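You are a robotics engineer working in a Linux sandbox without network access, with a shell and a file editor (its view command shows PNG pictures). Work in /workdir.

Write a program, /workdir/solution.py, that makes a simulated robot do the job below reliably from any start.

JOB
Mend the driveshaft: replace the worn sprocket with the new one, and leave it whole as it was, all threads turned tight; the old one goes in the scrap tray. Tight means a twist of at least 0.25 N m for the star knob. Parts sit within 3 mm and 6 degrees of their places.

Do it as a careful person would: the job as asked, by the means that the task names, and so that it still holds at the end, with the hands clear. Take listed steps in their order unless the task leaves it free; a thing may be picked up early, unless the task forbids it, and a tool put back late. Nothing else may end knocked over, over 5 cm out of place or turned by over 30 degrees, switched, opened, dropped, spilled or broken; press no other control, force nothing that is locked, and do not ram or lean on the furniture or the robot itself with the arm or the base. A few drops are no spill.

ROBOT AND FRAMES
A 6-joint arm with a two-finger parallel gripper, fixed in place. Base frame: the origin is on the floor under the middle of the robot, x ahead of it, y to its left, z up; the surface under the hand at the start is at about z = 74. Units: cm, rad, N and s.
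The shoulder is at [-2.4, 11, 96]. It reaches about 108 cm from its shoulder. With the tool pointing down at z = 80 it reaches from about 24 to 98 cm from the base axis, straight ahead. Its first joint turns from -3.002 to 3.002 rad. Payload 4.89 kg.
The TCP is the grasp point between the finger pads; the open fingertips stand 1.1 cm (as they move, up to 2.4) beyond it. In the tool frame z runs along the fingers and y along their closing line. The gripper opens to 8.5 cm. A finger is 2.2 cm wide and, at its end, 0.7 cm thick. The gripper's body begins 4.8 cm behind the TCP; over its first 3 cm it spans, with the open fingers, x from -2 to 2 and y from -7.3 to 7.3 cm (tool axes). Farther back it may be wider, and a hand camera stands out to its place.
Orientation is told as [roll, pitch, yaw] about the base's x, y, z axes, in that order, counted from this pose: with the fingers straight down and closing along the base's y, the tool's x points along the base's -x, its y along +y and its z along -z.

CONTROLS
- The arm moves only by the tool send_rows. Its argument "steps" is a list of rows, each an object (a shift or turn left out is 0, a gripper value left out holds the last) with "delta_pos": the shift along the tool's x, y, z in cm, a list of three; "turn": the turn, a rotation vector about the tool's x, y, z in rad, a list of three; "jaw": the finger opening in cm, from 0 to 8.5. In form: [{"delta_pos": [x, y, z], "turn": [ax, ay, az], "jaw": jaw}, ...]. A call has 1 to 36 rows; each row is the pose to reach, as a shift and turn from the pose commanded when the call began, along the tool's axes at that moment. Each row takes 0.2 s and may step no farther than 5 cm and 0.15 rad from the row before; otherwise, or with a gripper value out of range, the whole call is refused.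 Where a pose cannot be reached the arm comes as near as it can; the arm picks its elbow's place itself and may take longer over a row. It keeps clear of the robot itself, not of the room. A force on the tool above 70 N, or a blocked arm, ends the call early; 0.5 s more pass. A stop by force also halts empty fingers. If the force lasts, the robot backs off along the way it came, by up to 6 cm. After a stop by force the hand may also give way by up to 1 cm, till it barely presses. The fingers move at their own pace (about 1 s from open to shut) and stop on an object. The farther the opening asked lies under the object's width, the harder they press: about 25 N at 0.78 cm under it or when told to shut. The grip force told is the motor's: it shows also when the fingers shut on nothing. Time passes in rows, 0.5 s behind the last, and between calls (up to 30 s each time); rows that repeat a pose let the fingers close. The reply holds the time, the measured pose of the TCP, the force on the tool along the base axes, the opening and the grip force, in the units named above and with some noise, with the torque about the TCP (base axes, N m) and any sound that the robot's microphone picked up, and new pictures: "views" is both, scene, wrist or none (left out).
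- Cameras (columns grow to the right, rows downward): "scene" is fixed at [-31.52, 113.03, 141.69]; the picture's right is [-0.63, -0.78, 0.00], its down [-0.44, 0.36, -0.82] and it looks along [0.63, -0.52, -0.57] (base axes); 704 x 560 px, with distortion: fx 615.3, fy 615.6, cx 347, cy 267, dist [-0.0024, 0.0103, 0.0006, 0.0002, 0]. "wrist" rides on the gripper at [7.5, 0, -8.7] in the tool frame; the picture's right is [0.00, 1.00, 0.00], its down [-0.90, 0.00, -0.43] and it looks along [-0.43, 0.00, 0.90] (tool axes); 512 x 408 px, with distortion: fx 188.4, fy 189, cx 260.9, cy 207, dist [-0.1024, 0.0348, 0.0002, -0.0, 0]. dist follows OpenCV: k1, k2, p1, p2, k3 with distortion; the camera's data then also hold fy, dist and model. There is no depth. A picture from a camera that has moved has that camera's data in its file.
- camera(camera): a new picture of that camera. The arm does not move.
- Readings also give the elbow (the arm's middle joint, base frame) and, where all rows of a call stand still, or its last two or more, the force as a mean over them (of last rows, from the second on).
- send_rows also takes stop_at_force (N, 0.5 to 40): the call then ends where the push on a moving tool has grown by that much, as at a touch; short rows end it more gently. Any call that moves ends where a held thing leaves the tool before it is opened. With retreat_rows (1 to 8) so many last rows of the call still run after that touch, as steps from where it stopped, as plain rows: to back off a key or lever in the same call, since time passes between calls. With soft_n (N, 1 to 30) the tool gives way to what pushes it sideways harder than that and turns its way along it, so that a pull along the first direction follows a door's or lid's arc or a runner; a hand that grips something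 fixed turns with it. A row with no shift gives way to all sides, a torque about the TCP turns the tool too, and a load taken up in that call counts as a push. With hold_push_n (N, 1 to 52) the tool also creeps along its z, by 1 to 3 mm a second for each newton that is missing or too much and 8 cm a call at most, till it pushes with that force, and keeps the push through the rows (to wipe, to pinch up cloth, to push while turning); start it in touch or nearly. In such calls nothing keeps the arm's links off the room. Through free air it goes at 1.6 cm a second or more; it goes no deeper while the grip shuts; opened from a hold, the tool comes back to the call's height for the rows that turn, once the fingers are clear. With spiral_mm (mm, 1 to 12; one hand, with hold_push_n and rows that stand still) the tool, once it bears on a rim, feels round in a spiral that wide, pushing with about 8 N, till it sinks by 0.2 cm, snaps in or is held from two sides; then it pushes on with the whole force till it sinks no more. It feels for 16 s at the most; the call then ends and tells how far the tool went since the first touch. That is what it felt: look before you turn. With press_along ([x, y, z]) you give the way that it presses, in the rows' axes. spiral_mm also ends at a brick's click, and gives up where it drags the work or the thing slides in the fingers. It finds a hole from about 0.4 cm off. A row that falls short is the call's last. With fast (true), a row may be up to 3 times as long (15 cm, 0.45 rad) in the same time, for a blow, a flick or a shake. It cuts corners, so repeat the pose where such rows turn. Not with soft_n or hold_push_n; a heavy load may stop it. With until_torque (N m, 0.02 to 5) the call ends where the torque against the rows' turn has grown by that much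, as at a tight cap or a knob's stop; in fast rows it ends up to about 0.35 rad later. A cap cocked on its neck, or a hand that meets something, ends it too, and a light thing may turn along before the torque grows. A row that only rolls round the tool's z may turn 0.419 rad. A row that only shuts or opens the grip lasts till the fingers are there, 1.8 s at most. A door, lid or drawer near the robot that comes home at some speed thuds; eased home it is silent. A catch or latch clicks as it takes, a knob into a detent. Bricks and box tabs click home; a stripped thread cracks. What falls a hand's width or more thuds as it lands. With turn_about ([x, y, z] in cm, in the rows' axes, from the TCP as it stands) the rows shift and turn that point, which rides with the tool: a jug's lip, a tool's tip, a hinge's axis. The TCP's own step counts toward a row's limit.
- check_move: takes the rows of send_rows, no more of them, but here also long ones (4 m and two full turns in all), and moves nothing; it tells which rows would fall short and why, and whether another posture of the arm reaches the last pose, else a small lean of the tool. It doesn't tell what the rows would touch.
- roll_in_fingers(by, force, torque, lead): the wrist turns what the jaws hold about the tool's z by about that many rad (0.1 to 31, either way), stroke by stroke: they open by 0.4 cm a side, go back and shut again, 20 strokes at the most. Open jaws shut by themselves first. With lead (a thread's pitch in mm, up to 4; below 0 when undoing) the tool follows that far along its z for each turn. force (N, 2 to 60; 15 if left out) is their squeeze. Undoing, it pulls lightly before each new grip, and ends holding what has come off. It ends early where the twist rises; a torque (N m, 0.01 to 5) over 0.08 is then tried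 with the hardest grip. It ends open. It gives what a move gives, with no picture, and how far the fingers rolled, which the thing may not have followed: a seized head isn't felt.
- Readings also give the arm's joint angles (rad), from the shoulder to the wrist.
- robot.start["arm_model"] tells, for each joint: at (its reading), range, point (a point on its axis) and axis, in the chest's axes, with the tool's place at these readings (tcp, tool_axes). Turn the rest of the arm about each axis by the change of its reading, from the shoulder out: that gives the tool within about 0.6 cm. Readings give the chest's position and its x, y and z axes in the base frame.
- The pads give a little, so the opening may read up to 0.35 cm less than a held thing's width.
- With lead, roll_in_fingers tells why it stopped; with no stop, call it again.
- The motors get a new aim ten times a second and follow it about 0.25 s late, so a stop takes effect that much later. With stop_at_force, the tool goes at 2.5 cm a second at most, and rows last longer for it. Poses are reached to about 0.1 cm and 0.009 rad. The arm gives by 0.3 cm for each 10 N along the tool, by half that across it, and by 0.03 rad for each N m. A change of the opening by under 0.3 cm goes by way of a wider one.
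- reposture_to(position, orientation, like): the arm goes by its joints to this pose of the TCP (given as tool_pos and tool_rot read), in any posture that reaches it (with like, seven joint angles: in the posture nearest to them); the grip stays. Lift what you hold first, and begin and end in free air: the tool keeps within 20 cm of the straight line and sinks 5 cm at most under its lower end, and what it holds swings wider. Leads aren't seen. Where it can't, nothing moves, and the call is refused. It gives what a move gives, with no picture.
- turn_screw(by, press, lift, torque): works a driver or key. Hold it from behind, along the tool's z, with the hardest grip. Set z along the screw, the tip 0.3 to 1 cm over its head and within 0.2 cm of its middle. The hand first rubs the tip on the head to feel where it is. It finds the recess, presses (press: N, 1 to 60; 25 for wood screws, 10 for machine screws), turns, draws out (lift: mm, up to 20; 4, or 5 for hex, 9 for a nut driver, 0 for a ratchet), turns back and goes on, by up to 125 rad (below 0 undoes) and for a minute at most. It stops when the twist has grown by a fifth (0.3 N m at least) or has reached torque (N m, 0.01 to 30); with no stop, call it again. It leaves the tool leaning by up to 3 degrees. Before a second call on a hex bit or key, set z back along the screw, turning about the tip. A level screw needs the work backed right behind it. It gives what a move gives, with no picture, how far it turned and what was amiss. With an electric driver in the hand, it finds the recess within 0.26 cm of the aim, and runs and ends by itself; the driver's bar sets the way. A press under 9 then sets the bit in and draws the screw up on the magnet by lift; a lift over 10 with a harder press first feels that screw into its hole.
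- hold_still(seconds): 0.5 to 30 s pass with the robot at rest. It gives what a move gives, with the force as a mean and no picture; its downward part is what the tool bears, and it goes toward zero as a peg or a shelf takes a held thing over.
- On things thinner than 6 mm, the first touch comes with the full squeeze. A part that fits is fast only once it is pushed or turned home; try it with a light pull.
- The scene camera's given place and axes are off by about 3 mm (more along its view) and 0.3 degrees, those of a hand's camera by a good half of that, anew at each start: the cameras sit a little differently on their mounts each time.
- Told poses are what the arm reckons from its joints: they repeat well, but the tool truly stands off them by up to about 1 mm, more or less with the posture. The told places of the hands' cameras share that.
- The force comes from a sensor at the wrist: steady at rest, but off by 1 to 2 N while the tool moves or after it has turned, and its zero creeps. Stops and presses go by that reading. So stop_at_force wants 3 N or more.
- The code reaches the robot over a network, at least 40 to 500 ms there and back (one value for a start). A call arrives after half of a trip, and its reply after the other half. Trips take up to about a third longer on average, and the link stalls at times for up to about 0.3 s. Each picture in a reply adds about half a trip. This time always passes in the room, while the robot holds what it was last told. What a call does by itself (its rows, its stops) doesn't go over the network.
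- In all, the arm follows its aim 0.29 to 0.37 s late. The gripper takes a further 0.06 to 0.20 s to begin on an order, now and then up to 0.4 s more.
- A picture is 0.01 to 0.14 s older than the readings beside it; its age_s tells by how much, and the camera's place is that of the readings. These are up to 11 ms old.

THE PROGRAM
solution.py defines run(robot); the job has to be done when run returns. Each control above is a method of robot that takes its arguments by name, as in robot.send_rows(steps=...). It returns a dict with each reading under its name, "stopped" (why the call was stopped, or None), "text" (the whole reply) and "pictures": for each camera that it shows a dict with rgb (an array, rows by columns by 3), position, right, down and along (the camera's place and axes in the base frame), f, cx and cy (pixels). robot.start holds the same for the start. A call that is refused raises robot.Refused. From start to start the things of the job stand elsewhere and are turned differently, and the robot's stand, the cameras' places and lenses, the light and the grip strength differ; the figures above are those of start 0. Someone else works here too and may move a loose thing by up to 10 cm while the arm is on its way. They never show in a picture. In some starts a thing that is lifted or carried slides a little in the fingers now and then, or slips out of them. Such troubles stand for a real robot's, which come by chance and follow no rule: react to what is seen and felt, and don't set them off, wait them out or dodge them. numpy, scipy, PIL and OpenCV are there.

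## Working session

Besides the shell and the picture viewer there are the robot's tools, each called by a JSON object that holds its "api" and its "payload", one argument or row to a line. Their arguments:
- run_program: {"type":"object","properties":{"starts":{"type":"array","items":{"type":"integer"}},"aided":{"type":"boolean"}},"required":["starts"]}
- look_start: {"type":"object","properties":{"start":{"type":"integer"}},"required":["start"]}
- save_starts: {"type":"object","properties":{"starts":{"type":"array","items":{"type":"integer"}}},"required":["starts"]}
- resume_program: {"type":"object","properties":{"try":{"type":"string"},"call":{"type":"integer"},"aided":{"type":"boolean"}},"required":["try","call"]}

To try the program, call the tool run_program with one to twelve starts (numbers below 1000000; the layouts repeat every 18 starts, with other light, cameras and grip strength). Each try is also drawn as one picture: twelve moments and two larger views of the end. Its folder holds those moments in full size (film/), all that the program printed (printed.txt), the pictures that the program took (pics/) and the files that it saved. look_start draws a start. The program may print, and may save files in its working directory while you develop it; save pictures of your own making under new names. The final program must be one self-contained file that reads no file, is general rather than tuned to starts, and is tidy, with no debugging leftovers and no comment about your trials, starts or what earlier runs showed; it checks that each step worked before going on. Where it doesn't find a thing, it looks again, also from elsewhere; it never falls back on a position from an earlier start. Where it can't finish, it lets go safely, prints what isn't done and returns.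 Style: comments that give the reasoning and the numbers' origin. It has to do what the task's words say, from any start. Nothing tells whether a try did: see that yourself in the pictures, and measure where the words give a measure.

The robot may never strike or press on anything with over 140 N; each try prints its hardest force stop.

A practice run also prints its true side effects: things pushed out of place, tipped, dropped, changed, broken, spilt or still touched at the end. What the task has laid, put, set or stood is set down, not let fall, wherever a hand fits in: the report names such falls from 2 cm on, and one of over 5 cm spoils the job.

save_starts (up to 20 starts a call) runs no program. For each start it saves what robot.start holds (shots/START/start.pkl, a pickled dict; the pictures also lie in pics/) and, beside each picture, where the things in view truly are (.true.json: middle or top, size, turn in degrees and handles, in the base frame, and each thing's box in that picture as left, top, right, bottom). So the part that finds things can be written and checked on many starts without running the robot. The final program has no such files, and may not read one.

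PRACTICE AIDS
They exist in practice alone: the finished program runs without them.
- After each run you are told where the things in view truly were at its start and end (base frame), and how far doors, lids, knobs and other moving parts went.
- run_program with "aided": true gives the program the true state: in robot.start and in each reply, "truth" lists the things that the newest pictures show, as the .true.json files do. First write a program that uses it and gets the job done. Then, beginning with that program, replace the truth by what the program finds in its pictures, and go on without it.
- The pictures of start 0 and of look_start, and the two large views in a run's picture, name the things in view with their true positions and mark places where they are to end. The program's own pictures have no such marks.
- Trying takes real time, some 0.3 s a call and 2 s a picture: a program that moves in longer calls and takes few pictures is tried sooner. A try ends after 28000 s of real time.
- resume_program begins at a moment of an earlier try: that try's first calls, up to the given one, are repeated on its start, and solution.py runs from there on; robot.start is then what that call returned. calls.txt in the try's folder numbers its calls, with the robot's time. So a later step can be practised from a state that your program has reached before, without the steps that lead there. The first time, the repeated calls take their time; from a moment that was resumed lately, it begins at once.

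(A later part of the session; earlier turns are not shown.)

```bash
cd /workdir && sed -n 420,900p dev/main.py
```

```text
    found = []
    while len(found) < most and score.max() > 0.2:
        found.append(places[np.unravel_index(score.argmax(), score.shape)])
        score[norm(places[..., :2] - found[-1][:2], axis=-1) < 1.5 * part.radius] = 0
    return found


def spot(view, part, foot_z, centre, half):
    """The pose of a part that stands upright at this height, or None."""
    for place in patches([view], part, [foot_z + part.patch_z], centre, half):
        frame, score = search([view], part.shape, turns(level(place, foot_z), part), max(1.0, 0.22 * part.radius))
        if score > part.good:
            return frame
    return None


def spot_fallen(views, part, place, floor):
    """The pose and agreement of a part that lies here in any way. Most likely it rests flat on
    the floor, so any other pose has to fit clearly better."""
    flat = [part.shape.rested(pose(place) @ pitch(tilt), floor) for tilt in (0, np.pi)]
    fits = [search(views, part.shape, turns(frame, part), 1.2) for frame in flat]
    k = np.arange(160) + 0.5  # directions spread evenly over the sphere, 16 degrees apart
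    tilts = [spin(a) @ pitch(b) for a, b in zip(2.39996 * k, np.arccos(1 - k / 80))]
    frames = [frame for tilt in tilts for frame in turns(pose(place) @ tilt @ rise(-1.3), part)[:8]]
    frame, _ = search(views, part.shape, frames, 1.0, LOOSE, best=16)
    frame, score = search(views, part.shape, turns(frame, part), 0.2, LOOSE)
    frame, score = max(fits + [(frame, score - 0.04)], key=lambda fit: fit[1])
    if part is COLLAR and frame[2, 2] < 0:  # its two ends are alike
        frame = frame @ pose(2 * part.shape.middle, (np.pi, 0, 0))
    return frame, score


# ---------------------------------------------------------------------------- the table

class Ground:
    """A map of the table round the shaft, in cells of 0.5 cm."""

    def __init__(self, centre):
        self.places = grid(centre, 60, 0.5, TABLE)
        self.bare = np.zeros(self.places.shape[:2], np.uint8)  # as last seen
        self.table = np.zeros_like(self.bare)                  # known to be table, bare or not

    def cells(self, points):
        cells = np.round((np.asarray(points)[..., :2] - self.places[0, 0, :2]) / 0.5)
        return np.clip(cells, 0, len(self.bare) - 1).astype(np.int32)

    def at(self, layer, points):
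        cells = self.cells(points)
        return layer[cells[..., 1], cells[..., 0]]

    def note(self, view):
        light, red, blue = view.colours()
        bare = (light > -0.75) & (light < 0.35) & (abs(red + blue) < 0.11) & (abs(red - blue) < 0.12)
        pixels = view.project(self.places)
        seen = sample(view.clear, pixels) > 0.99
        self.bare[seen] = sample(cv2.medianBlur(bare.astype(np.uint8), 5), pixels)[seen]
        self.table |= cv2.morphologyEx(self.bare, cv2.MORPH_OPEN, np.ones((9, 9), np.uint8))

    def note_under(self, frame, radius):
        self.table[norm(self.places[..., :2] - frame[:2, 3], axis=-1) < radius] = 1

    def unknown(self):
        """How deep each cell lies in what is not table: the leaflet, or beyond the edge.
        Spots of up to 15 cm, which a loose part would make, do not count."""
        disc = cv2.getStructuringElement(cv2.MORPH_ELLIPSE, (31, 31))
        return 0.5 * cv2.distanceTransform(1 - cv2.morphologyEx(self.table, cv2.MORPH_CLOSE, disc), cv2.DIST_L2, 5)

    def heights(self, things):
        """Top of what stands in each cell. The unknown is taken to rise as the leaflet does."""
        top = np.clip(2.7 * self.unknown(), 0, 27)
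        for shape, frame in things:
            for hull in shape.hulls:
                points, layer = apply(frame, hull), np.zeros_like(top)
                cv2.drawContours(layer, [cv2.convexHull(self.cells(points))], 0, points[:, 2].max() - TABLE,
                                 2 if shape is TRAY.shape else cv2.FILLED)
                top = np.maximum(top, layer)
        return TABLE + top

    def free_place(self, heights, wish, radius):
        """The place nearest to `wish` with that much bare table all round, or nearly."""
        free = np.pad(self.bare & (heights == TABLE), 1)
        room = 0.5 * cv2.distanceTransform(free, cv2.DIST_L2, 5)[1:-1, 1:-1]
        cost = norm(self.places[..., :2] - wish, axis=-1) + 12 * np.maximum(radius - room, 0)
        best = np.unravel_index(cost.argmin(), cost.shape)
        if room[best] < 7:
            raise Unfinished("there is no free place on the table")
        return self.places[best][:2]


# ---------------------------------------------------------------------------- moving

def posture(tool):
    """The span from shoulder to wrist that a tool pose takes, and the last joint's angle (which
    grows anticlockwise from above). The lengths are those of robot.start["arm_model"]."""
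    wrist = tool[:3, 3] - 24.2 * tool[:3, 2] - (6, 0, 96)
    side = np.r_[heading(bearing(wrist) + np.arccos(min(13.4 / norm(wrist[:2]), 1))), 0]
    link = np.cross(side, tool[:3, 2])
    link /= norm(link) + 1e-9
    return norm(wrist + 10 * link - 13.4 * side), np.arctan2(tool[:3, 1] @ link, tool[:3, 0] @ link)


def reachable(tool):
    """The arm spans 81.7 when straight, and the last joint ends at 3.05."""
    span, wound = posture(tool)
    return 24 < span < 80.7 and abs(wound) < 2.95


def over(xy, z, turn=0.0):
    """The tool pointing down there, or leaning out by as little as its reach demands."""
    out = bearing(xy)
    for radius in np.arange(max(norm(xy), 45), 0, -1):
        for lean in np.arange(0, 0.6, 0.05):
            tool = level(radius * heading(out), z, out) @ pitch(-lean) @ spin(turn) @ DOWN
            if reachable(tool):
                return tool
    raise Unfinished("the arm does not reach that high")


def hand_points(opening):
    """The underside of the hand in the tool's frame: fingers, body, wrist and camera."""
    pad = opening / 2
    quarter = [(1.1, pad, 2.1), (1.1, pad + 0.9, 2.1), (0, pad + 0.9, 2.1), (1.2, pad + 2, 0), (1.4, pad + 3.5, -2),
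               (2, 7.3, -4.8), (2, 0, -4.8), (4, 4, -9), (4, 4, -16), (5.5, 5.5, -24), (5.5, 5.5, -31)]
    camera = [(x, y, -6.7) for x in (5.5, 8, 10.5) for y in (-3, 0, 3)]
    return np.array([(x * a, y * b, z) for x, y, z in quarter for a in (-1, 1) for b in (-1, 1)] + camera)


class Arm:
    """Moves by poses in the base frame, and keeps the newest readings."""

    def __init__(self, robot):
        self.robot, self.reading = robot, robot.start
        # The hand camera is placed through the tool's pose, so that what it finds is in the same
        # reckoning as the moves. Job.measure_shaft corrects this mount.
        self.mount = inv(self.tool) @ camera_pose(robot.start["pictures"]["wrist"])

    @property
    def tool(self):
        turn = Rotation.from_euler("xyz", self.reading["tool_rot"]).as_rotvec()
        return pose(self.reading["tool_pos"], turn) @ DOWN

    @property
    def wound(self):
        return posture(self.tool)[1]

    @property
    def opening(self):
        return self.reading["width"]

    def send(self, rows, **options):
        """Run rows; tell whether they ran to their end."""
        self.reading = self.robot.send_rows(steps=rows, **options)
        return not self.reading["stopped"]

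    def move(self, goal, pace=4.0, touch=None):
        """Go straight to a pose, at most `pace` cm a row; with `touch`, stop at that force."""
        # A wide turn is made first, on the spot, and the way round that the last joint allows.
        swing = posture(goal)[1] - self.wound
        rolls = np.linspace(0, swing, int(abs(swing) / 0.3) + 2)[1:]
        if abs(swing) > 1 and not self.send([{"turn": [0, 0, -a]} for a in rolls]):
            return False
        way = inv(self.tool) @ goal
        shift, turn = way[:3, 3], Rotation.from_matrix(way[:3, :3]).as_rotvec()
        rows = max(norm(shift) / pace, norm(turn) / 0.148, 0.5)
        if rows > 24:
            return self.move(self.tool @ pose(shift / 2, turn / 2), pace, touch) and self.move(goal, pace, touch)
        if touch:
            shares = np.linspace(0, 1, int(np.ceil(rows)) + 1)[1:]
        else:  # ease in and out, which is 1.5 times the mean speed at the middle
            shares = np.linspace(0, 1, int(np.ceil(1.5 * rows)) + 1)[1:]
            shares = shares ** 2 * (3 - 2 * shares)
        steps = [{"delta_pos": (s * shift).tolist(), "turn": (s * turn).tolist()} for s in shares]
        return self.send(steps, **({"stop_at_force": touch} if touch else {}))

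    def settle(self, goal):
        """A move ends up to 0.1 cm to the side; short ones after it take most of that out."""
        for _ in range(3):
            if norm(self.tool[:2, 3] - goal[:2, 3]) > 0.06:
                self.move(goal)

    def jaw(self, opening):
        self.send([{"jaw": float(opening)}] * 3)

    def screw(self, axis_xy, angle, lead=PITCH, **options):
        """Turn about an upright axis, anticlockwise from above, rising as the thread does."""
        tool, steps = self.tool, []
        for a in np.linspace(0, angle, int(abs(angle) / 0.148) + 2)[1:]:
            there = level(axis_xy, lead * a / (2 * np.pi), a) @ inv(level(axis_xy, 0)) @ tool
            steps.append({"delta_pos": (inv(tool) @ there)[:3, 3].tolist(), "turn": (a * tool[2, :3]).tolist()})
        return self.send(steps, **options)

    def wait(self, seconds=0.5):
        self.reading = self.robot.hold_still(seconds=seconds)
        return self.reading

    def twist(self, count):
        """Mean torque about the vertical. With the knob in the grip, one reading scatters by 0.2."""
        return np.mean([self.wait()["ft_torque"][2] for _ in range(count)])

    def look(self):
        """A picture from the hand, after a still row, so that its age does not matter."""
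        self.send([{"delta_pos": [0, 0, 0]}], views="wrist")
        view = View(self.reading["pictures"]["wrist"], self.tool @ self.mount)
        view.hide_hand(self.tool, self.opening)
        return view

    def look_from_room(self):
        picture = self.robot.camera(camera="scene")["pictures"]["scene"]
        return View(picture, camera_pose(picture))


# ---------------------------------------------------------------------------- the job

class Job:
    def __init__(self, robot):
        self.arm = Arm(robot)
        self.shaft = None    # the pose of the shaft's foot on the table
        self.ground = None
        self.where = {}      # each part's pose when it was last seen
        self.fallen = set()  # parts that may lie in any way
        self.held = None     # the part in the fingers,
        self.in_hand = None  # and its pose in the tool's frame

    @property
    def axis(self):
        return self.shaft[:2, 3]

    def seat(self, part):
        return self.shaft @ rise(part.seat)

    def on_shaft(self, frame):
        return norm(frame[:2, 3] - self.axis) < 0.6 and tilt_of(frame) < 0.15

    def in_tray(self, place, margin):
        """The tray is 19.4 wide inside."""
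        return TRAY in self.where and abs(apply(inv(self.where[TRAY]), place)[:2]).max() < 9.7 - margin

    def heights(self, but=None):
        things = [(part.shape, frame) for part, frame in self.where.items() if part is not but]
        return self.ground.heights(things + [(STAND, self.shaft)])

    # ------------------------------------------------------------------ getting about

    def check_grip(self):
        """The fingers are told to shut well under the part's width, so they close in if it goes."""
        if self.held and self.arm.opening < self.held.width - 1.1:
            part, self.held = self.held, None
            self.where[part] = self.arm.tool @ self.in_hand
            self.fallen.add(part)
            self.arm.jaw(OPEN)
            raise Mishap(f"the {part.name} slipped out of the fingers")

    def move(self, goal, pace=4.0, touch=None):
        """Arm.move with checks; only a move with `touch` may end early."""
        arrived = self.arm.move(goal, pace, touch)
        why = self.arm.reading["stopped"]
        if why and self.held:
            self.arm.wait()
        self.check_grip()
        if why and not touch:
            raise Mishap(f"the arm was stopped ({why})")
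        if arrived and norm(self.arm.tool[:3, 3] - goal[:3, 3]) > 1.5:
            raise Mishap(f"the arm does not reach {goal[:3, 3].round(1)}")
        return arrived

    def aloft(self, tool):
        """The pose raised, if need be, till the fingers or what they hold clear the shaft."""
        if self.held:
            low = apply(tool @ self.in_hand, self.held.shape.hull)[:, 2].min()
            return rise(max(TABLE + STUD_TOP + 1.5 - low, 0)) @ tool
        return rise(max(TRAVEL - tool[2, 3], 0)) @ tool

    def lift(self):
        tool = self.arm.tool
        if self.aloft(tool)[2, 3] - tool[2, 3] < 0.3:
            return
        if not self.held or norm(tool[:2, 3] - self.axis) > 12:
            self.move(self.aloft(tool), 3.0)
        elif not self.move(self.aloft(tool), 0.5, touch=15):
            raise Mishap(f"the {self.held.name} catches on the shaft")

    def travel(self, goal):
        """Up to a clear height, then across to over a pose."""
        self.lift()
        tool, goal = self.arm.tool, self.aloft(goal)
        shifted = pose(goal[:3, 3] - tool[:3, 3]) @ tool
        if self.held and norm(tool[:2, 3] - self.axis) < 3 and reachable(shifted):
            self.move(shifted)  # a load is turned over the bare table, not over the shaft
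        self.move(goal)

    def look(self):
        view = self.arm.look()
        self.check_grip()
        return view

    def look_past(self):
        """A look for other things than the held part, which is left out of it."""
        view = self.look()
        if self.held:
            view.hide(apply(self.arm.tool @ self.in_hand, self.held.shape.hull * 1.1))
        return view

    def look_round(self, xy, z):
        """Three looks at one place; the camera stands 7.5 off the axis about which the hand turns."""
        views = []
        for turn in (1.6, 0, -1.6):
            self.travel(over(xy, z, turn))
            views.append(self.look())
        return views

    # ------------------------------------------------------------------ finding the shaft

    def stacks(self, view):
        """Places where the worn sprocket's brown shows with the knob's black over it."""
        dark = KNOB.colour(*view.colours()).astype(np.float32)
        places = patches([view], WORN, [TABLE + WORN.seat + WORN.patch_z], (0, 0), 105, most=5)
        return [place[:2] for place in places if 30 < norm(place[:2]) < 100
                and sample(dark, view.project(grid(place, 1.5, 0.5, TABLE + KNOB.seat + 2.5))).mean() > 0.2]

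    def find_shaft(self):
        ahead = bearing(self.arm.tool[:2, 3])
        for swing in (None, 0, 0.6, -0.6, -1.2, 0, 1.2):
            if swing is None:
                view = self.arm.look_from_room()
            else:
                self.travel(over(55 * heading(ahead + swing), OVERVIEW))
                view = self.look()
            for xy in self.stacks(view):
                # From 12 cm short of it, the camera also sees the table on the robot's side.
                self.travel(over(xy - 12 * heading(bearing(xy)), OVERVIEW))
                overview = self.look()
                plate, score = search([overview], PLATE.shape, turns(level(xy, TABLE), PLATE), 2.5)
                if score > PLATE.good and self.measure_shaft(plate):
                    return view, overview
        raise Unfinished("the drive shaft was not found")

    def measure_shaft(self, plate):
        """Fit the shaft's place and the camera's mount together. An error of the mount turns with
        the hand and the shaft does not, so looks from three sides tell the two apart."""
        views = self.look_round(plate[:2, 3], TRAVEL)
        knob, _ = search(views[1:2], KNOB.shape, turns(plate @ rise(KNOB.seat), KNOB), 1.0)

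        def poses(x):
            return [level(knob[:2, 3] + x[:2], frame[2, 3], yaw_of(frame) + turn)
                    for frame, turn in ((plate, x[2]), (knob, x[3]))]

        def layout(x):
            # Shifting the world by the inverse of the camera's error gives the same picture.
            return [(view, part.shape, view.frame @ inv(view.frame @ pose(x[4:7], x[7:])) @ frame)
                    for view in views for part, frame in zip((PLATE, KNOB), poses(x))]

        # The task puts the mount's error at about 0.2 cm and 0.2 degrees.
        x = adjust(layout, [1, 1, 0.2, 0.2] + [0.25] * 3 + [0.004] * 3, reaches=(7, 5, 3, 2, 2))
        if np.mean([view.agreement(shape, frame)[0] for view, shape, frame in layout(x)]) < PLATE.good:
            return False
        self.arm.mount = self.arm.mount @ pose(x[4:7], x[7:])
        self.shaft, knob = poses(x)
        self.where = {WORN: self.seat(WORN), COLLAR: self.seat(COLLAR), KNOB: knob}
        return True

    def survey(self):
        """Nothing is taken apart before all that the job needs has been seen."""
        self.arm.jaw(OPEN)
        views = self.find_shaft()
        self.ground = Ground(self.axis)
        self.ground.note_under(self.shaft, 12)
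        for view in views:
            self.ground.note(view)
        for part in (TRAY, NEW):
            if not self.recognise(views[-1], part):
                self.find(part)
            self.ground.note_under(self.where[part], part.radius + 3)

    # ------------------------------------------------------------------ finding loose things

    def recognise(self, view, part):
        """Tell whether the part shows where it was last, or anywhere upright on the table."""
        if part in self.fallen:
            return False
        frame, score = refine([view], part.shape, self.where[part], RESTING) if part in self.where else (None, 0)
        if score < part.good:
            frame = spot(view, part, TABLE, self.axis, 55)
        if frame is not None:
            self.where[part] = frame
        return frame is not None

    def wide_views(self, part):
        """From over the part's last place, from the room, and from round the shaft."""
        last = [self.where[part][:2, 3]] if part in self.where else []
        ring = [self.axis + 24 * heading(bearing(self.axis) + a) for a in (np.pi, 1.7, -1.7, 0)]
        for xy in last + [None] + ring:
            if xy is None:
                yield self.arm.look_from_room()
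            else:
                self.travel(over(xy, OVERVIEW))
                view = self.look()
                self.ground.note(view)
                yield view

    def examine(self, part, xy):
        """Tell whether the part lies about here, in whatever way, and note its pose."""
        self.travel(over(xy, TRAVEL + 3))
        if self.recognise(self.look(), part):
            return True
        if part is TRAY:
            return False
        views = self.look_round(xy, TRAVEL + 3)
        for place in patches(views, part, TABLE + np.arange(1.0, 16), xy, 12, most=2):
            floor = TABLE + TRAY_FLOOR * self.in_tray(place, 0) + part.seat * (norm(place[:2] - self.axis) < 1.5)
            frame, score = spot_fallen(views, part, place, floor)
            if score > part.good:
                self.where[part] = frame
                self.fallen.discard(part)
                return True
        return False

    def find(self, part):
        if part in self.fallen:
            if self.examine(part, self.where[part][:2, 3]):
                return
        elif part in self.where:
            self.travel(over(self.where[part][:2, 3], TRAVEL))
            if self.recognise(self.look(), part):
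                return
        tried = []
        for view in self.wide_views(part):
            for place in patches([view], part, [TABLE + part.patch_z], self.axis, 55):
                new = all(norm(place - other) > 4 for other in tried)
                if new and not self.ground.at(self.ground.unknown(), place):  # the leaflet shows parts too
                    tried.append(place)
                    if self.examine(part, place[:2]):
                        return
        raise Unfinished(f"the {part.name} was not found")

    # ------------------------------------------------------------------ taking

    def strain(self, tool, part, heights):
        """How awkward a pose is for the hand round a part; infinite if it cannot be taken."""
        lean = np.arccos(np.clip(-tool[2, 2], -1, 1))
        if lean > 1.0 or not reachable(tool) or not reachable(rise(max(TRAVEL + 1 - tool[2, 3], 0)) @ tool):
            return np.inf
        points = apply(tool, hand_points(part.width + PLAY))
        if (points[:, 2] < self.ground.at(heights, points)).any():
            return np.inf
        return lean + lean ** 2 + abs(tool[2, 1]) + 0.1 * abs(posture(tool)[1])

    def easiest(self, goals):
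        """Of poses for the held part that would serve alike, the best one for the arm."""
        heights = self.heights(but=self.held)
        strains = [self.strain(goal @ inv(self.in_hand), self.held, heights) for goal in goals]
        if min(strains) == np.inf:
            raise Mishap(f"with this grip the {self.held.name} cannot be brought to its place")
        return goals[np.argmin(strains)]

    def plan_grip(self, part, goals):
        """The grip that suits both the part's present pose and one of its next."""
        heights, best, least = self.heights(but=part), None, np.inf
        grips = [part.grip(turn, lean) for turn in np.radians(np.arange(0, 360, 60 if part is KNOB else 15))
                 for lean in np.radians(np.arange(-180, 180, 5))
                 if abs(lean) < 1 or part is KNOB]
        starts = [self.strain(self.where[part] @ grip, part, heights) for grip in grips]
        for k in np.argsort(starts):
            if starts[k] < least:
                total = starts[k] + min(self.strain(goal @ grips[k], part, heights) for goal in goals)
                best, least = (grips[k], total) if total < least else (best, least)
        if best is None:
            raise Unfinished(f"the {part.name} lies so that it cannot be gripped")
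        return best

    def close_on(self, part):
        """1.6 under the width is the full squeeze, with travel left to show a loss."""
        self.arm.jaw(part.width - 1.6)
        if abs(self.arm.opening - part.width) > 0.7:
            self.arm.jaw(part.width + PLAY)
            self.fallen.add(part)
            raise Mishap(f"the fingers did not close on the {part.name}")
        self.held, self.in_hand = part, inv(self.arm.tool) @ self.where[part]

    def release(self):
        part, self.held = self.held, None
        self.where[part] = self.arm.tool @ self.in_hand
```

```bash
cd /workdir && sed -n 900,1200p dev/main.py; cat dev/wrap.py
```

```text
        self.where[part] = self.arm.tool @ self.in_hand
        self.arm.jaw(part.width + PLAY)

    def still_there(self, part):
        before = self.where[part]
        return self.recognise(self.look(), part) and norm((self.where[part] - before)[:3]) < 0.7

    def take(self, part, goals):
        """Someone may move the part while the hand is on its way, so look again at each stage."""
        grip = self.plan_grip(part, goals)
        self.travel(self.where[part] @ grip @ rise(-4.5))
        self.arm.jaw(part.width + PLAY)
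        for back, pace, touch in ((4.5, 3.0, None), (0, 0.5, 8)):
            arrived = self.move(self.where[part] @ grip @ rise(-back), pace, touch)
            if not arrived or not self.still_there(part):
                self.move(self.arm.tool @ rise(back - 4.5))
                if not arrived:
                    self.fallen.add(part)
                raise Mishap(f"the {part.name} is not where it was seen")
        self.arm.settle(self.where[part] @ grip)
        self.close_on(part)
        # While it still stands on its support, one picture tells just how it sits in the fingers.
        frame, score = refine([self.look()], part.shape, self.where[part], RESTING)
        if score > part.good:
            self.in_hand = inv(self.arm.tool) @ frame
        self.lift()

    # ------------------------------------------------------------------ putting

    def measure_held(self):
        """See how far the part has slid in the fingers; tell whether it shows there as it should."""
        view, part, tool = self.look(), self.held, self.arm.tool
        slid = [rise(-down) @ tool @ self.in_hand for down in np.arange(-1.2, 2, 0.1)]
        start = max(slid, key=lambda frame: view.agreement(part.shape, frame, blur=1.2)[0])
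        frame, score = refine([view], part.shape, start, IN_FINGERS, yaw_of(tool))
        if score > part.good - 0.08:  # the fingers hide its sides
            self.in_hand = inv(tool) @ frame
        return score > part.good - 0.08

    def held_pose(self):
        if not self.measure_held():
            raise Mishap(f"the {self.held.name} has shifted in the fingers")
        return self.arm.tool @ self.in_hand

    def set_down(self, goal):
        """Lower the held part till its support is felt, and let go if that is where it should be."""
        part = self.held
        self.measure_held()
        self.move(rise(6) @ goal @ inv(self.in_hand), 3.0)  # over anything that may lie there
        if self.move(rise(1.0) @ goal @ inv(self.in_hand), 0.5, touch=6):
            self.move(rise(-0.8) @ goal @ inv(self.in_hand), 0.15, touch=4)
        self.measure_held()
        if (self.arm.tool @ self.in_hand)[2, 3] > goal[2, 3] + 0.6:
            raise Mishap(f"something is in the way of the {part.name}")
        self.release()
        self.where[part] = goal
        self.move(self.arm.tool @ rise(-4), 2.0)

    def parking(self, part):
        """Poses on bare table in front of the shaft, with room for the hand (8.5). A part that
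        lies on its head is first laid on its side, for the hand turns it by a quarter at most."""
        tilt = tilt_of(self.where[part])
        room = 8.5 if tilt < 1 else 12
        place = self.ground.free_place(self.heights(but=part), self.axis - 12 * heading(bearing(self.axis)), room)
        goals = part.alike(level(place, TABLE), 12)
        if tilt > 2.2:
            goals = [part.shape.rested(frame, TABLE) for goal in goals
                     for frame in part.alike(goal @ pitch(np.pi / 2))]
        return goals

    def park(self, part):
        self.travel(self.easiest(self.parking(part)) @ inv(self.in_hand))
        self.ground.note(self.look_past())
        goal = self.easiest(self.parking(part))
        self.travel(goal @ inv(self.in_hand))
        self.set_down(goal)
        if tilt_of(goal) > 1:
            self.fallen.add(part)
        elif not self.still_there(part):
            raise Mishap(f"the {part.name} does not stand where it was set")

    def tray_middle(self, part):
        return part.alike(self.where[TRAY] @ rise(TRAY_FLOOR), 24)

    def scrap(self, part):
        for _ in range(4):
            goal = self.easiest(self.tray_middle(part))
            self.travel(goal @ inv(self.in_hand))
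            if not self.recognise(self.look_past(), TRAY):
                break
            if norm(self.where[TRAY][:2, 3] - goal[:2, 3]) < 1:
                self.set_down(goal)
                return self.check_scrap()
        self.park(part)
        self.find(TRAY)
        raise Mishap("the scrap tray is not where it was seen")

    def check_scrap(self):
        self.find(TRAY)
        frame = spot(self.look(), WORN, TABLE + TRAY_FLOOR, self.where[TRAY][:2, 3], 12)
        if frame is None or not self.in_tray(frame[:3, 3], 5.5):
            raise Mishap("the worn sprocket does not show in the tray")
        self.where[WORN] = frame

    def line_up(self, goal):
        """Bring the held part to 0.6 over the stud, and see that it is there."""
        target = rise(TABLE + STUD_TOP + 0.6 - goal[2, 3]) @ goal
        self.held_pose()
        self.travel(target @ inv(self.in_hand))
        for _ in range(3):
            self.held_pose()
            self.move(target @ inv(self.in_hand), 0.3, touch=8)
            self.arm.settle(target @ inv(self.in_hand))
            off = inv(target) @ self.held_pose()
            if norm(off[:2, 3]) < 0.1 and abs(yaw_of(off)) < 0.025:
                return
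        raise Mishap(f"the {self.held.name} does not line up with the shaft")

    def seats(self, part):
        return part.alike(self.seat(part))

    def slide_on(self, part):
        """Put a square bore over the shaft, whose 0.25 chamfer takes up what error is left."""
        seat = self.easiest(self.seats(part))
        for _ in range(2):
            self.line_up(seat)
            self.move(rise(-0.6) @ seat @ inv(self.in_hand), 0.35, touch=12)
            if self.held_pose()[2, 3] < seat[2, 3] + 0.3:
                break
        else:
            raise Mishap(f"the {part.name} does not go down the shaft")
        self.release()
        self.check_seated(part, [self.look()])

    def check_seated(self, part, views):
        """The shaft centres and squares the part, so only its height is in doubt."""
        start = level(self.axis, TABLE + part.seat, yaw_of(self.where[part]))
        frame, score = refine(views, part.shape, start, ON_AXIS)
        if score < part.good - 0.08 or abs(frame[2, 3] - start[2, 3]) > 0.25:
            self.fallen.add(part)
            raise Mishap(f"the {part.name} is not on its seat")
        self.where[part] = start

    def deliver(self, part, places, put):
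        """Bring a part from wherever it is to one of places(part), starting over after a mishap."""
        for _ in range(12):
            try:
                if self.held:
                    self.park(part)
                self.find(part)
                frame = self.where[part]
                # Only from a level stand is the grip known well enough for the shaft.
                askew = tilt_of(frame) > (0.001 if places == self.seats else 1)
                if part is KNOB and self.on_shaft(frame):
                    self.unscrew()
                elif askew:
                    self.take(part, self.parking(part))
                    continue
                else:
                    self.take(part, places(part))
                return put(part)
            except Mishap as mishap:
                print(f"Trying again: {mishap}.")
        raise Unfinished(f"the {part.name} could not be brought to its place")

    # ------------------------------------------------------------------ the thread

    def grip_knob(self, wound):
        """Grip the knob on the stud over two pairs of lobes, with the last joint near this angle."""
        height = self.where[KNOB][2, 3]
        frames = [frame for z in (-0.25, 0, 0.25) for frame in turns(level(self.axis, height + z), KNOB)]
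        frame, score = search([self.look()], KNOB.shape, frames, 0, ON_AXIS)
        if score < KNOB.good:
            raise Mishap("the star knob does not show on the stud")
        self.where[KNOB] = level(self.axis, frame[2, 3], yaw_of(frame))
        grips = filter(reachable, [frame @ KNOB.grip() for frame in KNOB.alike(self.where[KNOB])])
        grip = min(grips, key=lambda tool: abs(posture(tool)[1] - wound))
        self.move(grip)
        self.arm.settle(grip)
        zero = self.arm.reading["ft_torque"][2]
        self.close_on(KNOB)
        return zero

    def stroke(self, side):
        """The turn from here to one end of the wrist's swing."""
        return np.clip(side * STROKE / 2 - self.arm.wound, -STROKE, STROKE)

    def knob_is_fast(self):
        """Pull by 0.45 cm, about 12 N on the arm's spring: a threaded knob does not come along."""
        before = self.arm.tool[2, 3]
        up = self.arm.tool[2, :3] * 0.45
        self.arm.send([{"delta_pos": up.tolist()}] * 3)
        fast = self.arm.tool[2, 3] - before < 0.15
        if fast:
            self.arm.send([{"delta_pos": (-up).tolist()}])
        self.check_grip()
        return fast

    def unscrew(self):
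        self.arm.jaw(KNOB.width + PLAY)
        around = level(self.axis, self.where[KNOB][2, 3], bearing(self.axis)) @ KNOB.grip()
        self.travel(around)
        if not self.move(around, 0.5, touch=8):
            raise Mishap("the fingers do not get round the star knob")
        for _ in range(14):  # twice what the thread's five and a half turns take
            self.grip_knob(-STROKE / 2)
            self.arm.screw(self.axis, self.stroke(1))
            if not self.knob_is_fast():
                return self.lift()
            self.release()
        raise Unfinished("the star knob does not come off")

    def screw_on(self, part):
        """Start the thread under a light push, and run the knob down in strokes."""
        self.line_up(min(part.alike(self.seat(part), 72),
                         key=lambda goal: abs(posture(goal @ inv(self.in_hand))[1] - STROKE / 2)))
        self.move(rise(-1.3) @ self.arm.tool, 0.08, touch=5)
        self.arm.screw(self.axis, self.stroke(-1), lead=0, hold_push_n=6, until_torque=0.45)
        if not self.knob_is_fast():
            raise Mishap("the star knob has not taken the thread")
        self.release()
        for _ in range(10):
            self.grip_knob(STROKE / 2)
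            # The sensor's zero shifts by up to 0.05 N m a radian, so a stroke goes in thirds.
            third = self.stroke(-1) / 3
            free = all(self.arm.screw(self.axis, third, until_torque=TIGHT) for _ in range(3))
            self.check_grip()
            self.release()
            if not free and self.where[part][2, 3] < TABLE + part.seat + 0.25 and self.tighten():
                return self.check_seated(part, [self.look()])
        raise Mishap("the star knob does not come tight on the collar")

    def tighten(self):
        """Go on in steps of 3 degrees till the twist, measured at rest, is well over the mark."""
        zero = self.grip_knob(0.5)
        for _ in range(12):
            self.arm.screw(self.axis, -0.05)
            yielding = self.arm.opening > KNOB.width + 0.2  # the lobes prise the fingers apart
            twist = self.arm.twist(5) - zero
            if twist > TWIST_AIM or yielding:
                twist = self.arm.twist(16) - zero
                if twist > TWIST_AIM or yielding:
                    break
        self.release()
        if twist > TIGHT:
            print(f"The star knob is tight with {twist:.2f} N m.")
        return twist > TIGHT

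    # ------------------------------------------------------------------ the whole

    def inspect(self):
        """The worn sprocket lies loose, so see that it is still in the tray at the end."""
        try:
            self.check_scrap()
        except Mishap:
            self.deliver(WORN, self.tray_middle, self.scrap)

    def steps(self):
        def bring(part, places, put):
            return lambda: self.deliver(part, places, put)

        return [("find the shaft, the tray and the new sprocket", self.survey),
                ("take the star knob off", bring(KNOB, self.parking, self.park)),
                ("take the spacer collar off", bring(COLLAR, self.parking, self.park)),
                ("put the worn sprocket in the scrap tray", bring(WORN, self.tray_middle, self.scrap)),
                ("fit the new sprocket", bring(NEW, self.seats, self.slide_on)),
                ("fit the spacer collar", bring(COLLAR, self.seats, self.slide_on)),
                ("screw the star knob on tight", bring(KNOB, self.seats, self.screw_on)),
                ("check the scrap tray", self.inspect)]

    def withdraw(self):
        """Leave nothing in the fingers, and take the hand clear."""
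        if self.held:
            with suppress(Unfinished, Mishap):
                self.park(self.held)
        if self.held:
            self.arm.move(rise(TABLE - self.arm.tool[2, 3]) @ self.arm.tool, 0.4, touch=5)
            self.release()
        with suppress(Mishap):
            self.travel(over(self.arm.tool[:2, 3], OVERVIEW))


def run(robot):
    job = Job(robot)
    steps = job.steps()
    try:
        while steps:
            steps[0][1]()
            steps.pop(0)
        print("The drive shaft is mended.")
    except (Unfinished, Mishap, robot.Refused) as trouble:
        print(f"Stopped: {trouble}. Not done: {'; '.join(name for name, _ in steps)}.")
    job.withdraw()


# ---- development only: logs calls, fits and truth
import pickle as _pk, time as _time, traceback as _tb, sys as _sys
np.set_printoptions(precision=2, suppress=True, linewidth=200)
def _fmt(T): return '%s y%.1f t%.1f' % (T[:3,3], np.degrees(yaw_of(T)), np.degrees(tilt_of(T)))
def _who():
    n=[f.name for f in _tb.extract_stack() if not f.name.startswith(('_','<')) and f.name not in ('run','send','call','deliver','move')]
    return '>'.join(n[-4:])
class _Log:
    def __init__(s, robot):
        s.r=robot; s.start=robot.start; s.Refused=robot.Refused; s.L=[]; s.truth={}; s.keep('start',{},robot.start)
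    def keep(s,name,kw,r):
        d=dict(r); d['pictures']={k:dict(p,rgb=cv2.imencode('.png',p['rgb'])[1]) for k,p in r.get('pictures',{}).items()}
        s.L.append((name,kw,d))
        if d['pictures']:
            for t in r.get('truth') or []:
                if 'centre' in t: s.truth[t['name']]=t
    def __getattr__(s,name):
        def call(**kw):
            r=getattr(s.r,name)(**kw); s.keep(name,kw,r)
            if 'tool_pos' in r:
                ex=[l for l in r['text'].split('\n') if not l.startswith(('chest','elbow','joint','t:','tool_','contact','mean f','ft_','width','grasp','stopped','stops so','taken'))]
                print('#%d'%(len(s.L)-1),_who(),'t%.0f'%r['t'],r['tool_pos'],r['tool_rot'],'F',r['contact_force'],'Tz',r['ft_torque'][2],'w',r['width'],r['grasp_force'],('STOP '+r['stopped'][:110]) if r['stopped'] else '',('EXTRA %s'%ex) if ex else '')
            else: print('#%d'%(len(s.L)-1),_who(),name)
            return r
        return call
_refine=refine; _run=run; _search=search; _adjust=adjust; _deep=[0]
def _tell(kind,shape,f,sc):
    part=[p for p in (KNOB,COLLAR,NEW,WORN,TRAY) if p.shape is shape]; t=_log.truth.get(part[0].name) if part else None
    print('   ',kind,part[0].name if part else 'plate',_who(),'score %.2f'%sc,_fmt(f),('| true %s foot %s y%s t%s'%(t['centre'],t['foot_top_z'][0],t['yaw'],t['tilt'])) if t else '')
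def refine(views,shape,*a,**k):
    f,sc=_refine(views,shape,*a,**k)
    if not _deep[0]: _tell('fit',shape,f,sc)
    return f,sc
def search(view,shape,*a,**k):
    _deep[0]+=1; f,sc=_search(view,shape,*a,**k); _deep[0]-=1
    if not _deep[0]: _tell('search',shape,f,sc)
    return f,sc
def adjust(layout,spread,*a,**k):
    x=_adjust(layout,spread,*a,**k)
    if len(x)>6: print('    calib',np.round(x[:7],3),x[7:]*1000,np.array([v.agreement(s,f)[0] for v,s,f in layout(x)]))
    return x
def run(robot):
    global _log
    _log=_Log(robot); t=_time.process_time()
    try: _run(_log)
    finally:
        if not getattr(robot,'__dict__',{}).get('replay'): _pk.dump(_log.L,open('log.pkl','wb'))
        print('cpu %.0f'%(_time.process_time()-t)); print(' '*2600)
```

{"api": "run_program", "payload": {
  "starts": [0,4,5,7],
  "aided": true
}}

```text
start 0: the program ran to its end; ended at 778 s after 491 calls; force stops 0; side effects: none; picture: runs/012_start0/film.png
truly, at the start (base frame, cm): new sprocket middle [36.5, 43.2, 76.2], turned 131.0 degrees; spacer collar middle [39.2, 60.5, 84.9], turned -45.0 degrees; star knob middle [39.2, 60.5, 87.3], turned -45.0 degrees; worn sprocket middle [39.2, 60.5, 81.7], turned -45.0 degrees; scrap tray top [18.4, 86.3, 74.4], turned -45.0 degrees
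truly, at the end (base frame, cm): new sprocket middle [39.3, 60.5, 81.7], turned 135.0 degrees; spacer collar middle [39.2, 60.5, 84.9], turned -43.0 degrees; star knob middle [39.2, 60.5, 87.3], turned 99.0 degrees; worn sprocket middle [18.5, 85.8, 76.6], turned -15.0 degrees; scrap tray top [18.4, 86.3, 74.4], turned -45.0 degrees; scrap tray middle [18.4, 86.3, 75.5], turned -45.0 degrees

start 4: the program ran to its end; ended at 611 s after 334 calls; force stops 0; side effects: none; picture: runs/012_start4/film.png
truly, at the start (base frame, cm): new sprocket middle [70.8, 54.5, 76.2], turned -113.0 degrees; spacer collar middle [53.4, 67.5, 84.9], turned -45.0 degrees; star knob middle [53.4, 67.5, 87.3], turned -45.0 degrees; worn sprocket middle [53.4, 67.5, 81.7], turned -45.0 degrees; scrap tray top [32.5, 93.3, 74.4], turned -45.0 degrees
truly, at the end (base frame, cm): new sprocket middle [53.4, 67.5, 81.7], turned -135.0 degrees; spacer collar middle [53.4, 67.5, 84.9], turned -47.0 degrees; star knob middle [53.4, 67.5, 87.3], turned 97.0 degrees; worn sprocket middle [32.6, 93.0, 76.6], turned -30.0 degrees; scrap tray top [32.5, 93.3, 74.4], turned -45.0 degrees; scrap tray middle [32.5, 93.3, 75.5], turned -45.0 degrees

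start 5: the program ran to its end; ended at 859 s after 482 calls; force stops 0; side effects: none; picture: runs/012_start5/film.png
truly, at the start (base frame, cm): new sprocket middle [60.8, 65.2, 76.2], turned 22.0 degrees; spacer collar middle [39.3, 67.5, 84.9], turned -45.0 degrees; star knob middle [39.3, 67.5, 87.3], turned -45.0 degrees; worn sprocket middle [39.3, 67.5, 81.7], turned -45.0 degrees; scrap tray top [18.4, 93.3, 74.4], turned -45.0 degrees
truly, at the end (base frame, cm): new sprocket middle [39.3, 67.5, 81.7], turned 45.0 degrees; spacer collar middle [39.3, 67.5, 84.9], turned -47.0 degrees; star knob middle [39.3, 67.5, 87.3], turned 109.0 degrees; worn sprocket middle [18.8, 93.0, 76.6], turned -31.0 degrees; scrap tray top [18.4, 93.3, 74.4], turned -45.0 degrees; scrap tray middle [18.4, 93.3, 75.5], turned -45.0 degrees; leaflet middle [44.3, 98.7, 87.3], turned -44.0 degrees

start 7: the program ran to its end; ended at 1432 s after 738 calls; force stops 0; side effects: none; picture: runs/012_start7/film.png
truly, at the start (base frame, cm): new sprocket middle [49.4, 35.8, 76.2], turned 13.0 degrees; spacer collar middle [49.9, 64.0, 84.9], turned -45.0 degrees; star knob middle [49.9, 64.0, 87.3], turned -45.0 degrees; worn sprocket middle [49.9, 64.0, 81.7], turned -45.0 degrees; scrap tray top [29.0, 89.8, 74.4], turned -45.0 degrees
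truly, at the end (base frame, cm): new sprocket middle [49.9, 64.0, 81.7], turned 45.0 degrees; spacer collar middle [48.3, 45.0, 75.0], turned -56.0 degrees; star knob middle [39.3, 51.4, 75.4], turned 91.0 degrees; worn sprocket middle [29.7, 89.4, 76.6], turned -30.0 degrees; scrap tray top [29.0, 89.8, 74.4], turned -45.0 degrees
```

```bash
cd /workdir && for s in 0 4 5 7; do echo == $s; grep -v '^#\|^   ' runs/012_start$s/printed.txt | cut -c1-200; done; grep -h 'EXTRA' runs/012_start*/printed.txt | sed 's/.*EXTRA//' | sort | uniq -c | sort -rn | head
```

```text
== 0
Trying again: the spacer collar does not go down the shaft.
The star knob is tight with 0.28 N m.
The drive shaft is mended.
cpu 15
== 4
Trying again: the star knob is not where it was seen.
The star knob is tight with 0.42 N m.
The drive shaft is mended.
cpu 14
== 5
Trying again: the new sprocket does not go down the shaft.
Trying again: the new sprocket does not go down the shaft.
Trying again: the new sprocket does not go down the shaft.
Trying again: the new sprocket is not where it was seen.
The star knob is tight with 0.43 N m.
The drive shaft is mended.
cpu 22
== 7
Trying again: the spacer collar does not go down the shaft.
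Trying again: the spacer collar does not go down the shaft.
Trying again: the spacer collar does not go down the shaft.
Trying again: the spacer collar does not go down the shaft.
Trying again: the spacer collar does not go down the shaft.
Trying again: the spacer collar does not go down the shaft.
Trying again: the spacer collar does not go down the shaft.
Trying again: the spacer collar does not go down the shaft.
Trying again: the spacer collar does not go down the shaft.
Trying again: the spacer collar does not go down the shaft.
Trying again: the spacer collar does not go down the shaft.
Trying again: the spacer collar does not go down the shaft.
Stopped: the spacer collar could not be brought to its place. Not done: fit the spacer collar; screw the star knob on tight; check the scrap tray.
cpu 33
```

```bash
cd /workdir && grep -n 'slide_on\|Trying' runs/012_start7/printed.txt | cut -c1-260 | head -60
```

```text
198:#161 slide_on>line_up>travel t368 [49.83, 64.04, 92.81] [0.002, 0.0, 0.78] F [-0.1, 1.3, -1.2] Tz -0.01 w 5.12 27.2  
201:#163 slide_on>line_up t371 [49.83, 64.03, 92.0] [0.01, -0.004, 0.779] F [-0.5, 0.2, -1.0] Tz 0.01 w 5.12 28.4  
202:#164 slide_on>line_up>settle t372 [49.79, 63.91, 92.04] [0.007, -0.01, 0.787] F [0.8, 0.1, -2.3] Tz 0.01 w 5.12 27.3  
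205:#166 slide_on t377 [49.75, 63.94, 87.76] [0.007, -0.01, 0.787] F [0.5, -0.4, -2.3] Tz 0.0 w 5.12 27.3  
206:#167 slide_on t381 [49.77, 63.98, 84.06] [0.009, -0.004, 0.778] F [0.2, -0.9, 0.6] Tz -0.02 w 5.12 27.6 STOP stopped in row 13: the force on the tool changed by as much as was asked; the commanded pose now lies on the r 
207:#168 slide_on>wait t383 [49.77, 63.98, 84.06] [0.009, -0.004, 0.778] F [0.7, -1.1, 0.2] Tz -0.02 w 5.12 28.2  
209:    fit new sprocket slide_on>held_pose>measure_held>refine score 0.53 [49.77 63.99 79.51] y44.5 t0.1 | true [49.9, 64.0, 81.7] foot 79.5 y45.0 t0
210:#170 slide_on>release>jaw t386 [49.77, 63.98, 84.05] [0.009, -0.004, 0.778] F [0.2, -0.6, 0.1] Tz -0.03 w 7.28 0.0  
211:#171 slide_on>look>look t387 [49.77, 63.98, 84.05] [0.009, -0.004, 0.778] F [0.2, -0.8, -0.7] Tz -0.03 w 7.28 0.1  
212:    fit new sprocket slide_on>check_seated>refine score 0.60 [49.75 63.97 79.52] y44.5 t0.0 | true [49.9, 64.0, 81.7] foot 79.5 y45.0 t0
231:#185 slide_on>line_up>travel t416 [49.74, 63.86, 91.21] [0.002, 0.0, 0.838] F [-1.5, -0.9, -2.2] Tz -0.01 w 4.32 27.8  
234:#187 slide_on>line_up t419 [49.81, 63.96, 90.24] [0.005, 0.009, 0.838] F [0.3, 0.2, -0.9] Tz 0.01 w 4.32 27.4  
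237:#189 slide_on t424 [49.83, 63.94, 88.03] [0.005, 0.009, 0.827] F [0.6, 0.0, 0.2] Tz -0.04 w 4.32 27.7 STOP stopped in row 10: the force on the tool changed by as much as was asked; the commanded pose now lies on the r 
238:#190 slide_on>wait t425 [49.83, 63.94, 88.03] [0.005, 0.009, 0.829] F [0.8, 0.0, 0.0] Tz -0.02 w 4.32 27.5  
240:    fit spacer collar slide_on>held_pose>measure_held>refine score 0.86 [49.84 63.95 85.3 ] y47.5 t0.2 | true [49.9, 64.0, 86.3] foot 85.3 y-43.0 t0
243:#193 slide_on>line_up>travel>lift t430 [49.8, 63.97, 91.15] [0.005, 0.009, 0.829] F [-0.4, 0.0, -2.0] Tz -0.01 w 4.32 28.2  
244:#194 slide_on>line_up>travel t432 [49.8, 63.97, 91.1] [0.005, 0.009, 0.829] F [-0.5, -0.1, -2.3] Tz -0.01 w 4.32 27.7  
245:#195 slide_on>line_up>travel t433 [49.66, 64.02, 91.12] [-0.004, 0.003, 0.78] F [0.2, -0.9, -1.5] Tz 0.0 w 4.32 27.8  
248:#197 slide_on>line_up t436 [49.73, 63.93, 90.26] [0.0, 0.011, 0.723] F [-0.1, 0.1, -1.0] Tz 0.02 w 4.32 27.9  
253:#200 slide_on>line_up t440 [49.77, 63.97, 90.28] [0.009, 0.009, 0.689] F [0.8, -0.4, -2.6] Tz -0.01 w 4.32 28.3  
256:#202 slide_on t445 [49.77, 63.99, 88.1] [-0.002, 0.002, 0.691] F [-0.6, 0.2, 0.3] Tz 0.01 w 4.32 27.0 STOP stopped in row 11: the force on the tool changed by as much as was asked; the commanded pose now lies on the r 
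257:#203 slide_on>wait t446 [49.77, 63.99, 88.1] [-0.001, 0.002, 0.693] F [-1.0, 0.7, 0.0] Tz 0.01 w 4.32 27.7  
259:    fit spacer collar slide_on>held_pose>measure_held>refine score 0.85 [49.81 64.   85.37] y39.9 t0.3 | true [49.9, 64.0, 86.4] foot 85.4 y-50.0 t0
260:Trying again: the spacer collar does not go down the shaft.
296:#232 slide_on>line_up>travel t504 [49.68, 64.07, 91.11] [0.005, 0.002, 0.71] F [-0.2, 0.7, -1.2] Tz -0.02 w 4.35 27.4  
299:#234 slide_on>line_up t507 [49.83, 63.99, 90.11] [-0.004, 0.004, 0.702] F [0.6, -0.1, 0.1] Tz 0.01 w 4.35 27.4  
302:#236 slide_on t512 [49.83, 63.98, 88.02] [0.006, 0.004, 0.695] F [0.1, -0.4, 1.0] Tz 0.04 w 4.35 27.4 STOP stopped in row 10: the force on the tool changed by as much as was asked; the commanded pose now lies on the r 
303:#237 slide_on>wait t513 [49.83, 63.98, 88.02] [0.006, 0.002, 0.693] F [-0.1, 0.1, 0.3] Tz 0.02 w 4.35 28.2  
305:    fit spacer collar slide_on>held_pose>measure_held>refine score 0.83 [49.8  63.96 85.38] y40.0 t0.3 | true [49.9, 64.0, 86.4] foot 85.4 y-50.0 t0
308:#240 slide_on>line_up>travel>lift t519 [49.87, 64.01, 90.99] [0.006, 0.004, 0.693] F [-0.2, -0.2, -2.6] Tz -0.01 w 4.35 27.9  
309:#241 slide_on>line_up>travel t520 [49.79, 63.97, 91.06] [0.006, 0.002, 0.693] F [-0.2, 0.0, -1.8] Tz 0.0 w 4.35 28.2  
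310:#242 slide_on>line_up>travel t521 [49.84, 64.1, 90.98] [0.002, 0.01, 0.773] F [0.0, 0.2, -1.1] Tz -0.01 w 4.35 28.1  
313:#244 slide_on>line_up t524 [49.77, 63.98, 90.21] [0.001, 0.011, 0.813] F [-0.6, 0.3, -2.3] Tz 0.0 w 4.35 28.2  
318:#247 slide_on>line_up t529 [49.74, 64.06, 90.14] [0.005, -0.002, 0.697] F [0.3, 0.3, -1.6] Tz 0.01 w 4.35 27.9  
319:#248 slide_on>line_up>settle t530 [49.87, 64.01, 90.18] [0.005, 0.009, 0.695] F [0.0, -0.1, -1.9] Tz -0.01 w 4.35 28.1  
320:#249 slide_on>line_up>settle t531 [49.8, 63.98, 90.19] [-0.003, 0.011, 0.686] F [0.2, 0.5, -3.0] Tz -0.01 w 4.35 27.2  
323:#251 slide_on t536 [49.82, 64.0, 88.03] [0.002, 0.0, 0.687] F [0.4, -0.7, 1.9] Tz 0.07 w 4.35 27.8 STOP stopped in row 10: the force on the tool changed by as much as was asked; the commanded pose now lies on the r 
324:#252 slide_on>wait t537 [49.82, 63.99, 88.03] [0.003, 0.0, 0.686] F [0.9, -0.5, 0.6] Tz 0.04 w 4.35 27.5  
326:    fit spacer collar slide_on>held_pose>measure_held>refine score 0.84 [49.8  63.96 85.38] y39.8 t0.3 | true [49.9, 64.0, 86.4] foot 85.4 y-50.0 t0
327:Trying again: the spacer collar does not go down the shaft.
365:#283 slide_on>line_up>travel t596 [49.69, 63.92, 91.01] [0.002, -0.005, 0.716] F [0.2, 0.4, -0.9] Tz -0.02 w 4.35 27.8  
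368:#285 slide_on>line_up t599 [49.76, 63.97, 90.15] [0.005, 0.005, 0.688] F [-0.9, 0.0, -0.6] Tz 0.0 w 4.35 27.1  
371:#287 slide_on t604 [49.75, 63.93, 87.97] [0.002, -0.002, 0.689] F [0.1, -0.8, 0.3] Tz 0.06 w 4.35 27.4 STOP stopped in row 11: the force on the tool changed by as much as was asked; the commanded pose now lies on the r 
372:#288 slide_on>wait t605 [49.75, 63.92, 87.97] [0.002, -0.002, 0.687] F [0.1, -0.5, 0.2] Tz 0.02 w 4.35 27.6  
374:    fit spacer collar slide_on>held_pose>measure_held>refine score 0.82 [49.82 63.96 85.35] y39.7 t0.1 | true [49.9, 64.0, 86.4] foot 85.4 y-50.0 t0
377:#291 slide_on>line_up>travel>lift t611 [49.73, 63.93, 90.99] [0.002, -0.002, 0.687] F [0.5, 1.2, -2.1] Tz -0.02 w 4.35 27.8  
378:#292 slide_on>line_up>travel t612 [49.73, 63.93, 90.98] [0.002, -0.002, 0.687] F [0.3, 1.3, -2.5] Tz -0.01 w 4.35 27.6  
379:#293 slide_on>line_up>travel t613 [49.73, 63.94, 91.07] [0.004, -0.002, 0.786] F [0.4, 1.0, -1.4] Tz -0.01 w 4.35 27.8  
382:#295 slide_on>line_up t616 [49.68, 63.97, 90.18] [0.002, 0.0, 0.7] F [0.6, 0.0, -0.3] Tz 0.01 w 4.35 27.5  
385:#297 slide_on t621 [49.75, 63.95, 87.96] [0.0, -0.002, 0.693] F [0.1, -0.5, 0.5] Tz 0.05 w 4.35 26.9 STOP stopped in row 11: the force on the tool changed by as much as was asked; the commanded pose now lies on the r 
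386:#298 slide_on>wait t622 [49.73, 63.94, 87.97] [0.0, -0.004, 0.693] F [2.1, 0.9, -0.5] Tz 0.03 w 4.35 27.9  
388:    fit spacer collar slide_on>held_pose>measure_held>refine score 0.83 [49.8  63.99 85.36] y39.8 t0.3 | true [49.8, 64.0, 86.4] foot 85.4 y-50.0 t0
389:Trying again: the spacer collar does not go down the shaft.
425:#327 slide_on>line_up>travel t680 [49.78, 63.97, 91.1] [0.0, 0.0, 0.728] F [0.5, 0.0, -1.4] Tz 0.0 w 4.35 27.7  
428:#329 slide_on>line_up t683 [49.87, 63.99, 90.26] [-0.002, -0.004, 0.694] F [0.2, -0.1, -0.7] Tz 0.01 w 4.35 28.4  
429:#330 slide_on>line_up>settle t684 [49.7, 64.07, 90.19] [-0.011, 0.0, 0.695] F [-0.3, 0.1, -1.5] Tz 0.02 w 4.35 28.1  
430:#331 slide_on>line_up>settle t686 [49.75, 63.98, 90.11] [-0.002, -0.003, 0.695] F [0.1, 0.3, -1.5] Tz 0.02 w 4.35 27.7  
433:#333 slide_on t690 [49.79, 63.98, 88.03] [-0.002, -0.003, 0.696] F [0.9, -0.3, 0.2] Tz 0.06 w 4.35 28.2 STOP stopped in row 10: the force on the tool changed by as much as was asked; the commanded pose now lies on the r 
434:#334 slide_on>wait t691 [49.79, 63.98, 88.03] [-0.002, -0.003, 0.696] F [0.9, -0.2, 0.5] Tz 0.04 w 4.35 27.7  
436:    fit spacer collar slide_on>held_pose>measure_held>refine score 0.84 [49.79 63.97 85.35] y39.8 t0.1 | true [49.9, 64.0, 86.4] foot 85.4 y-50.0 t0
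```

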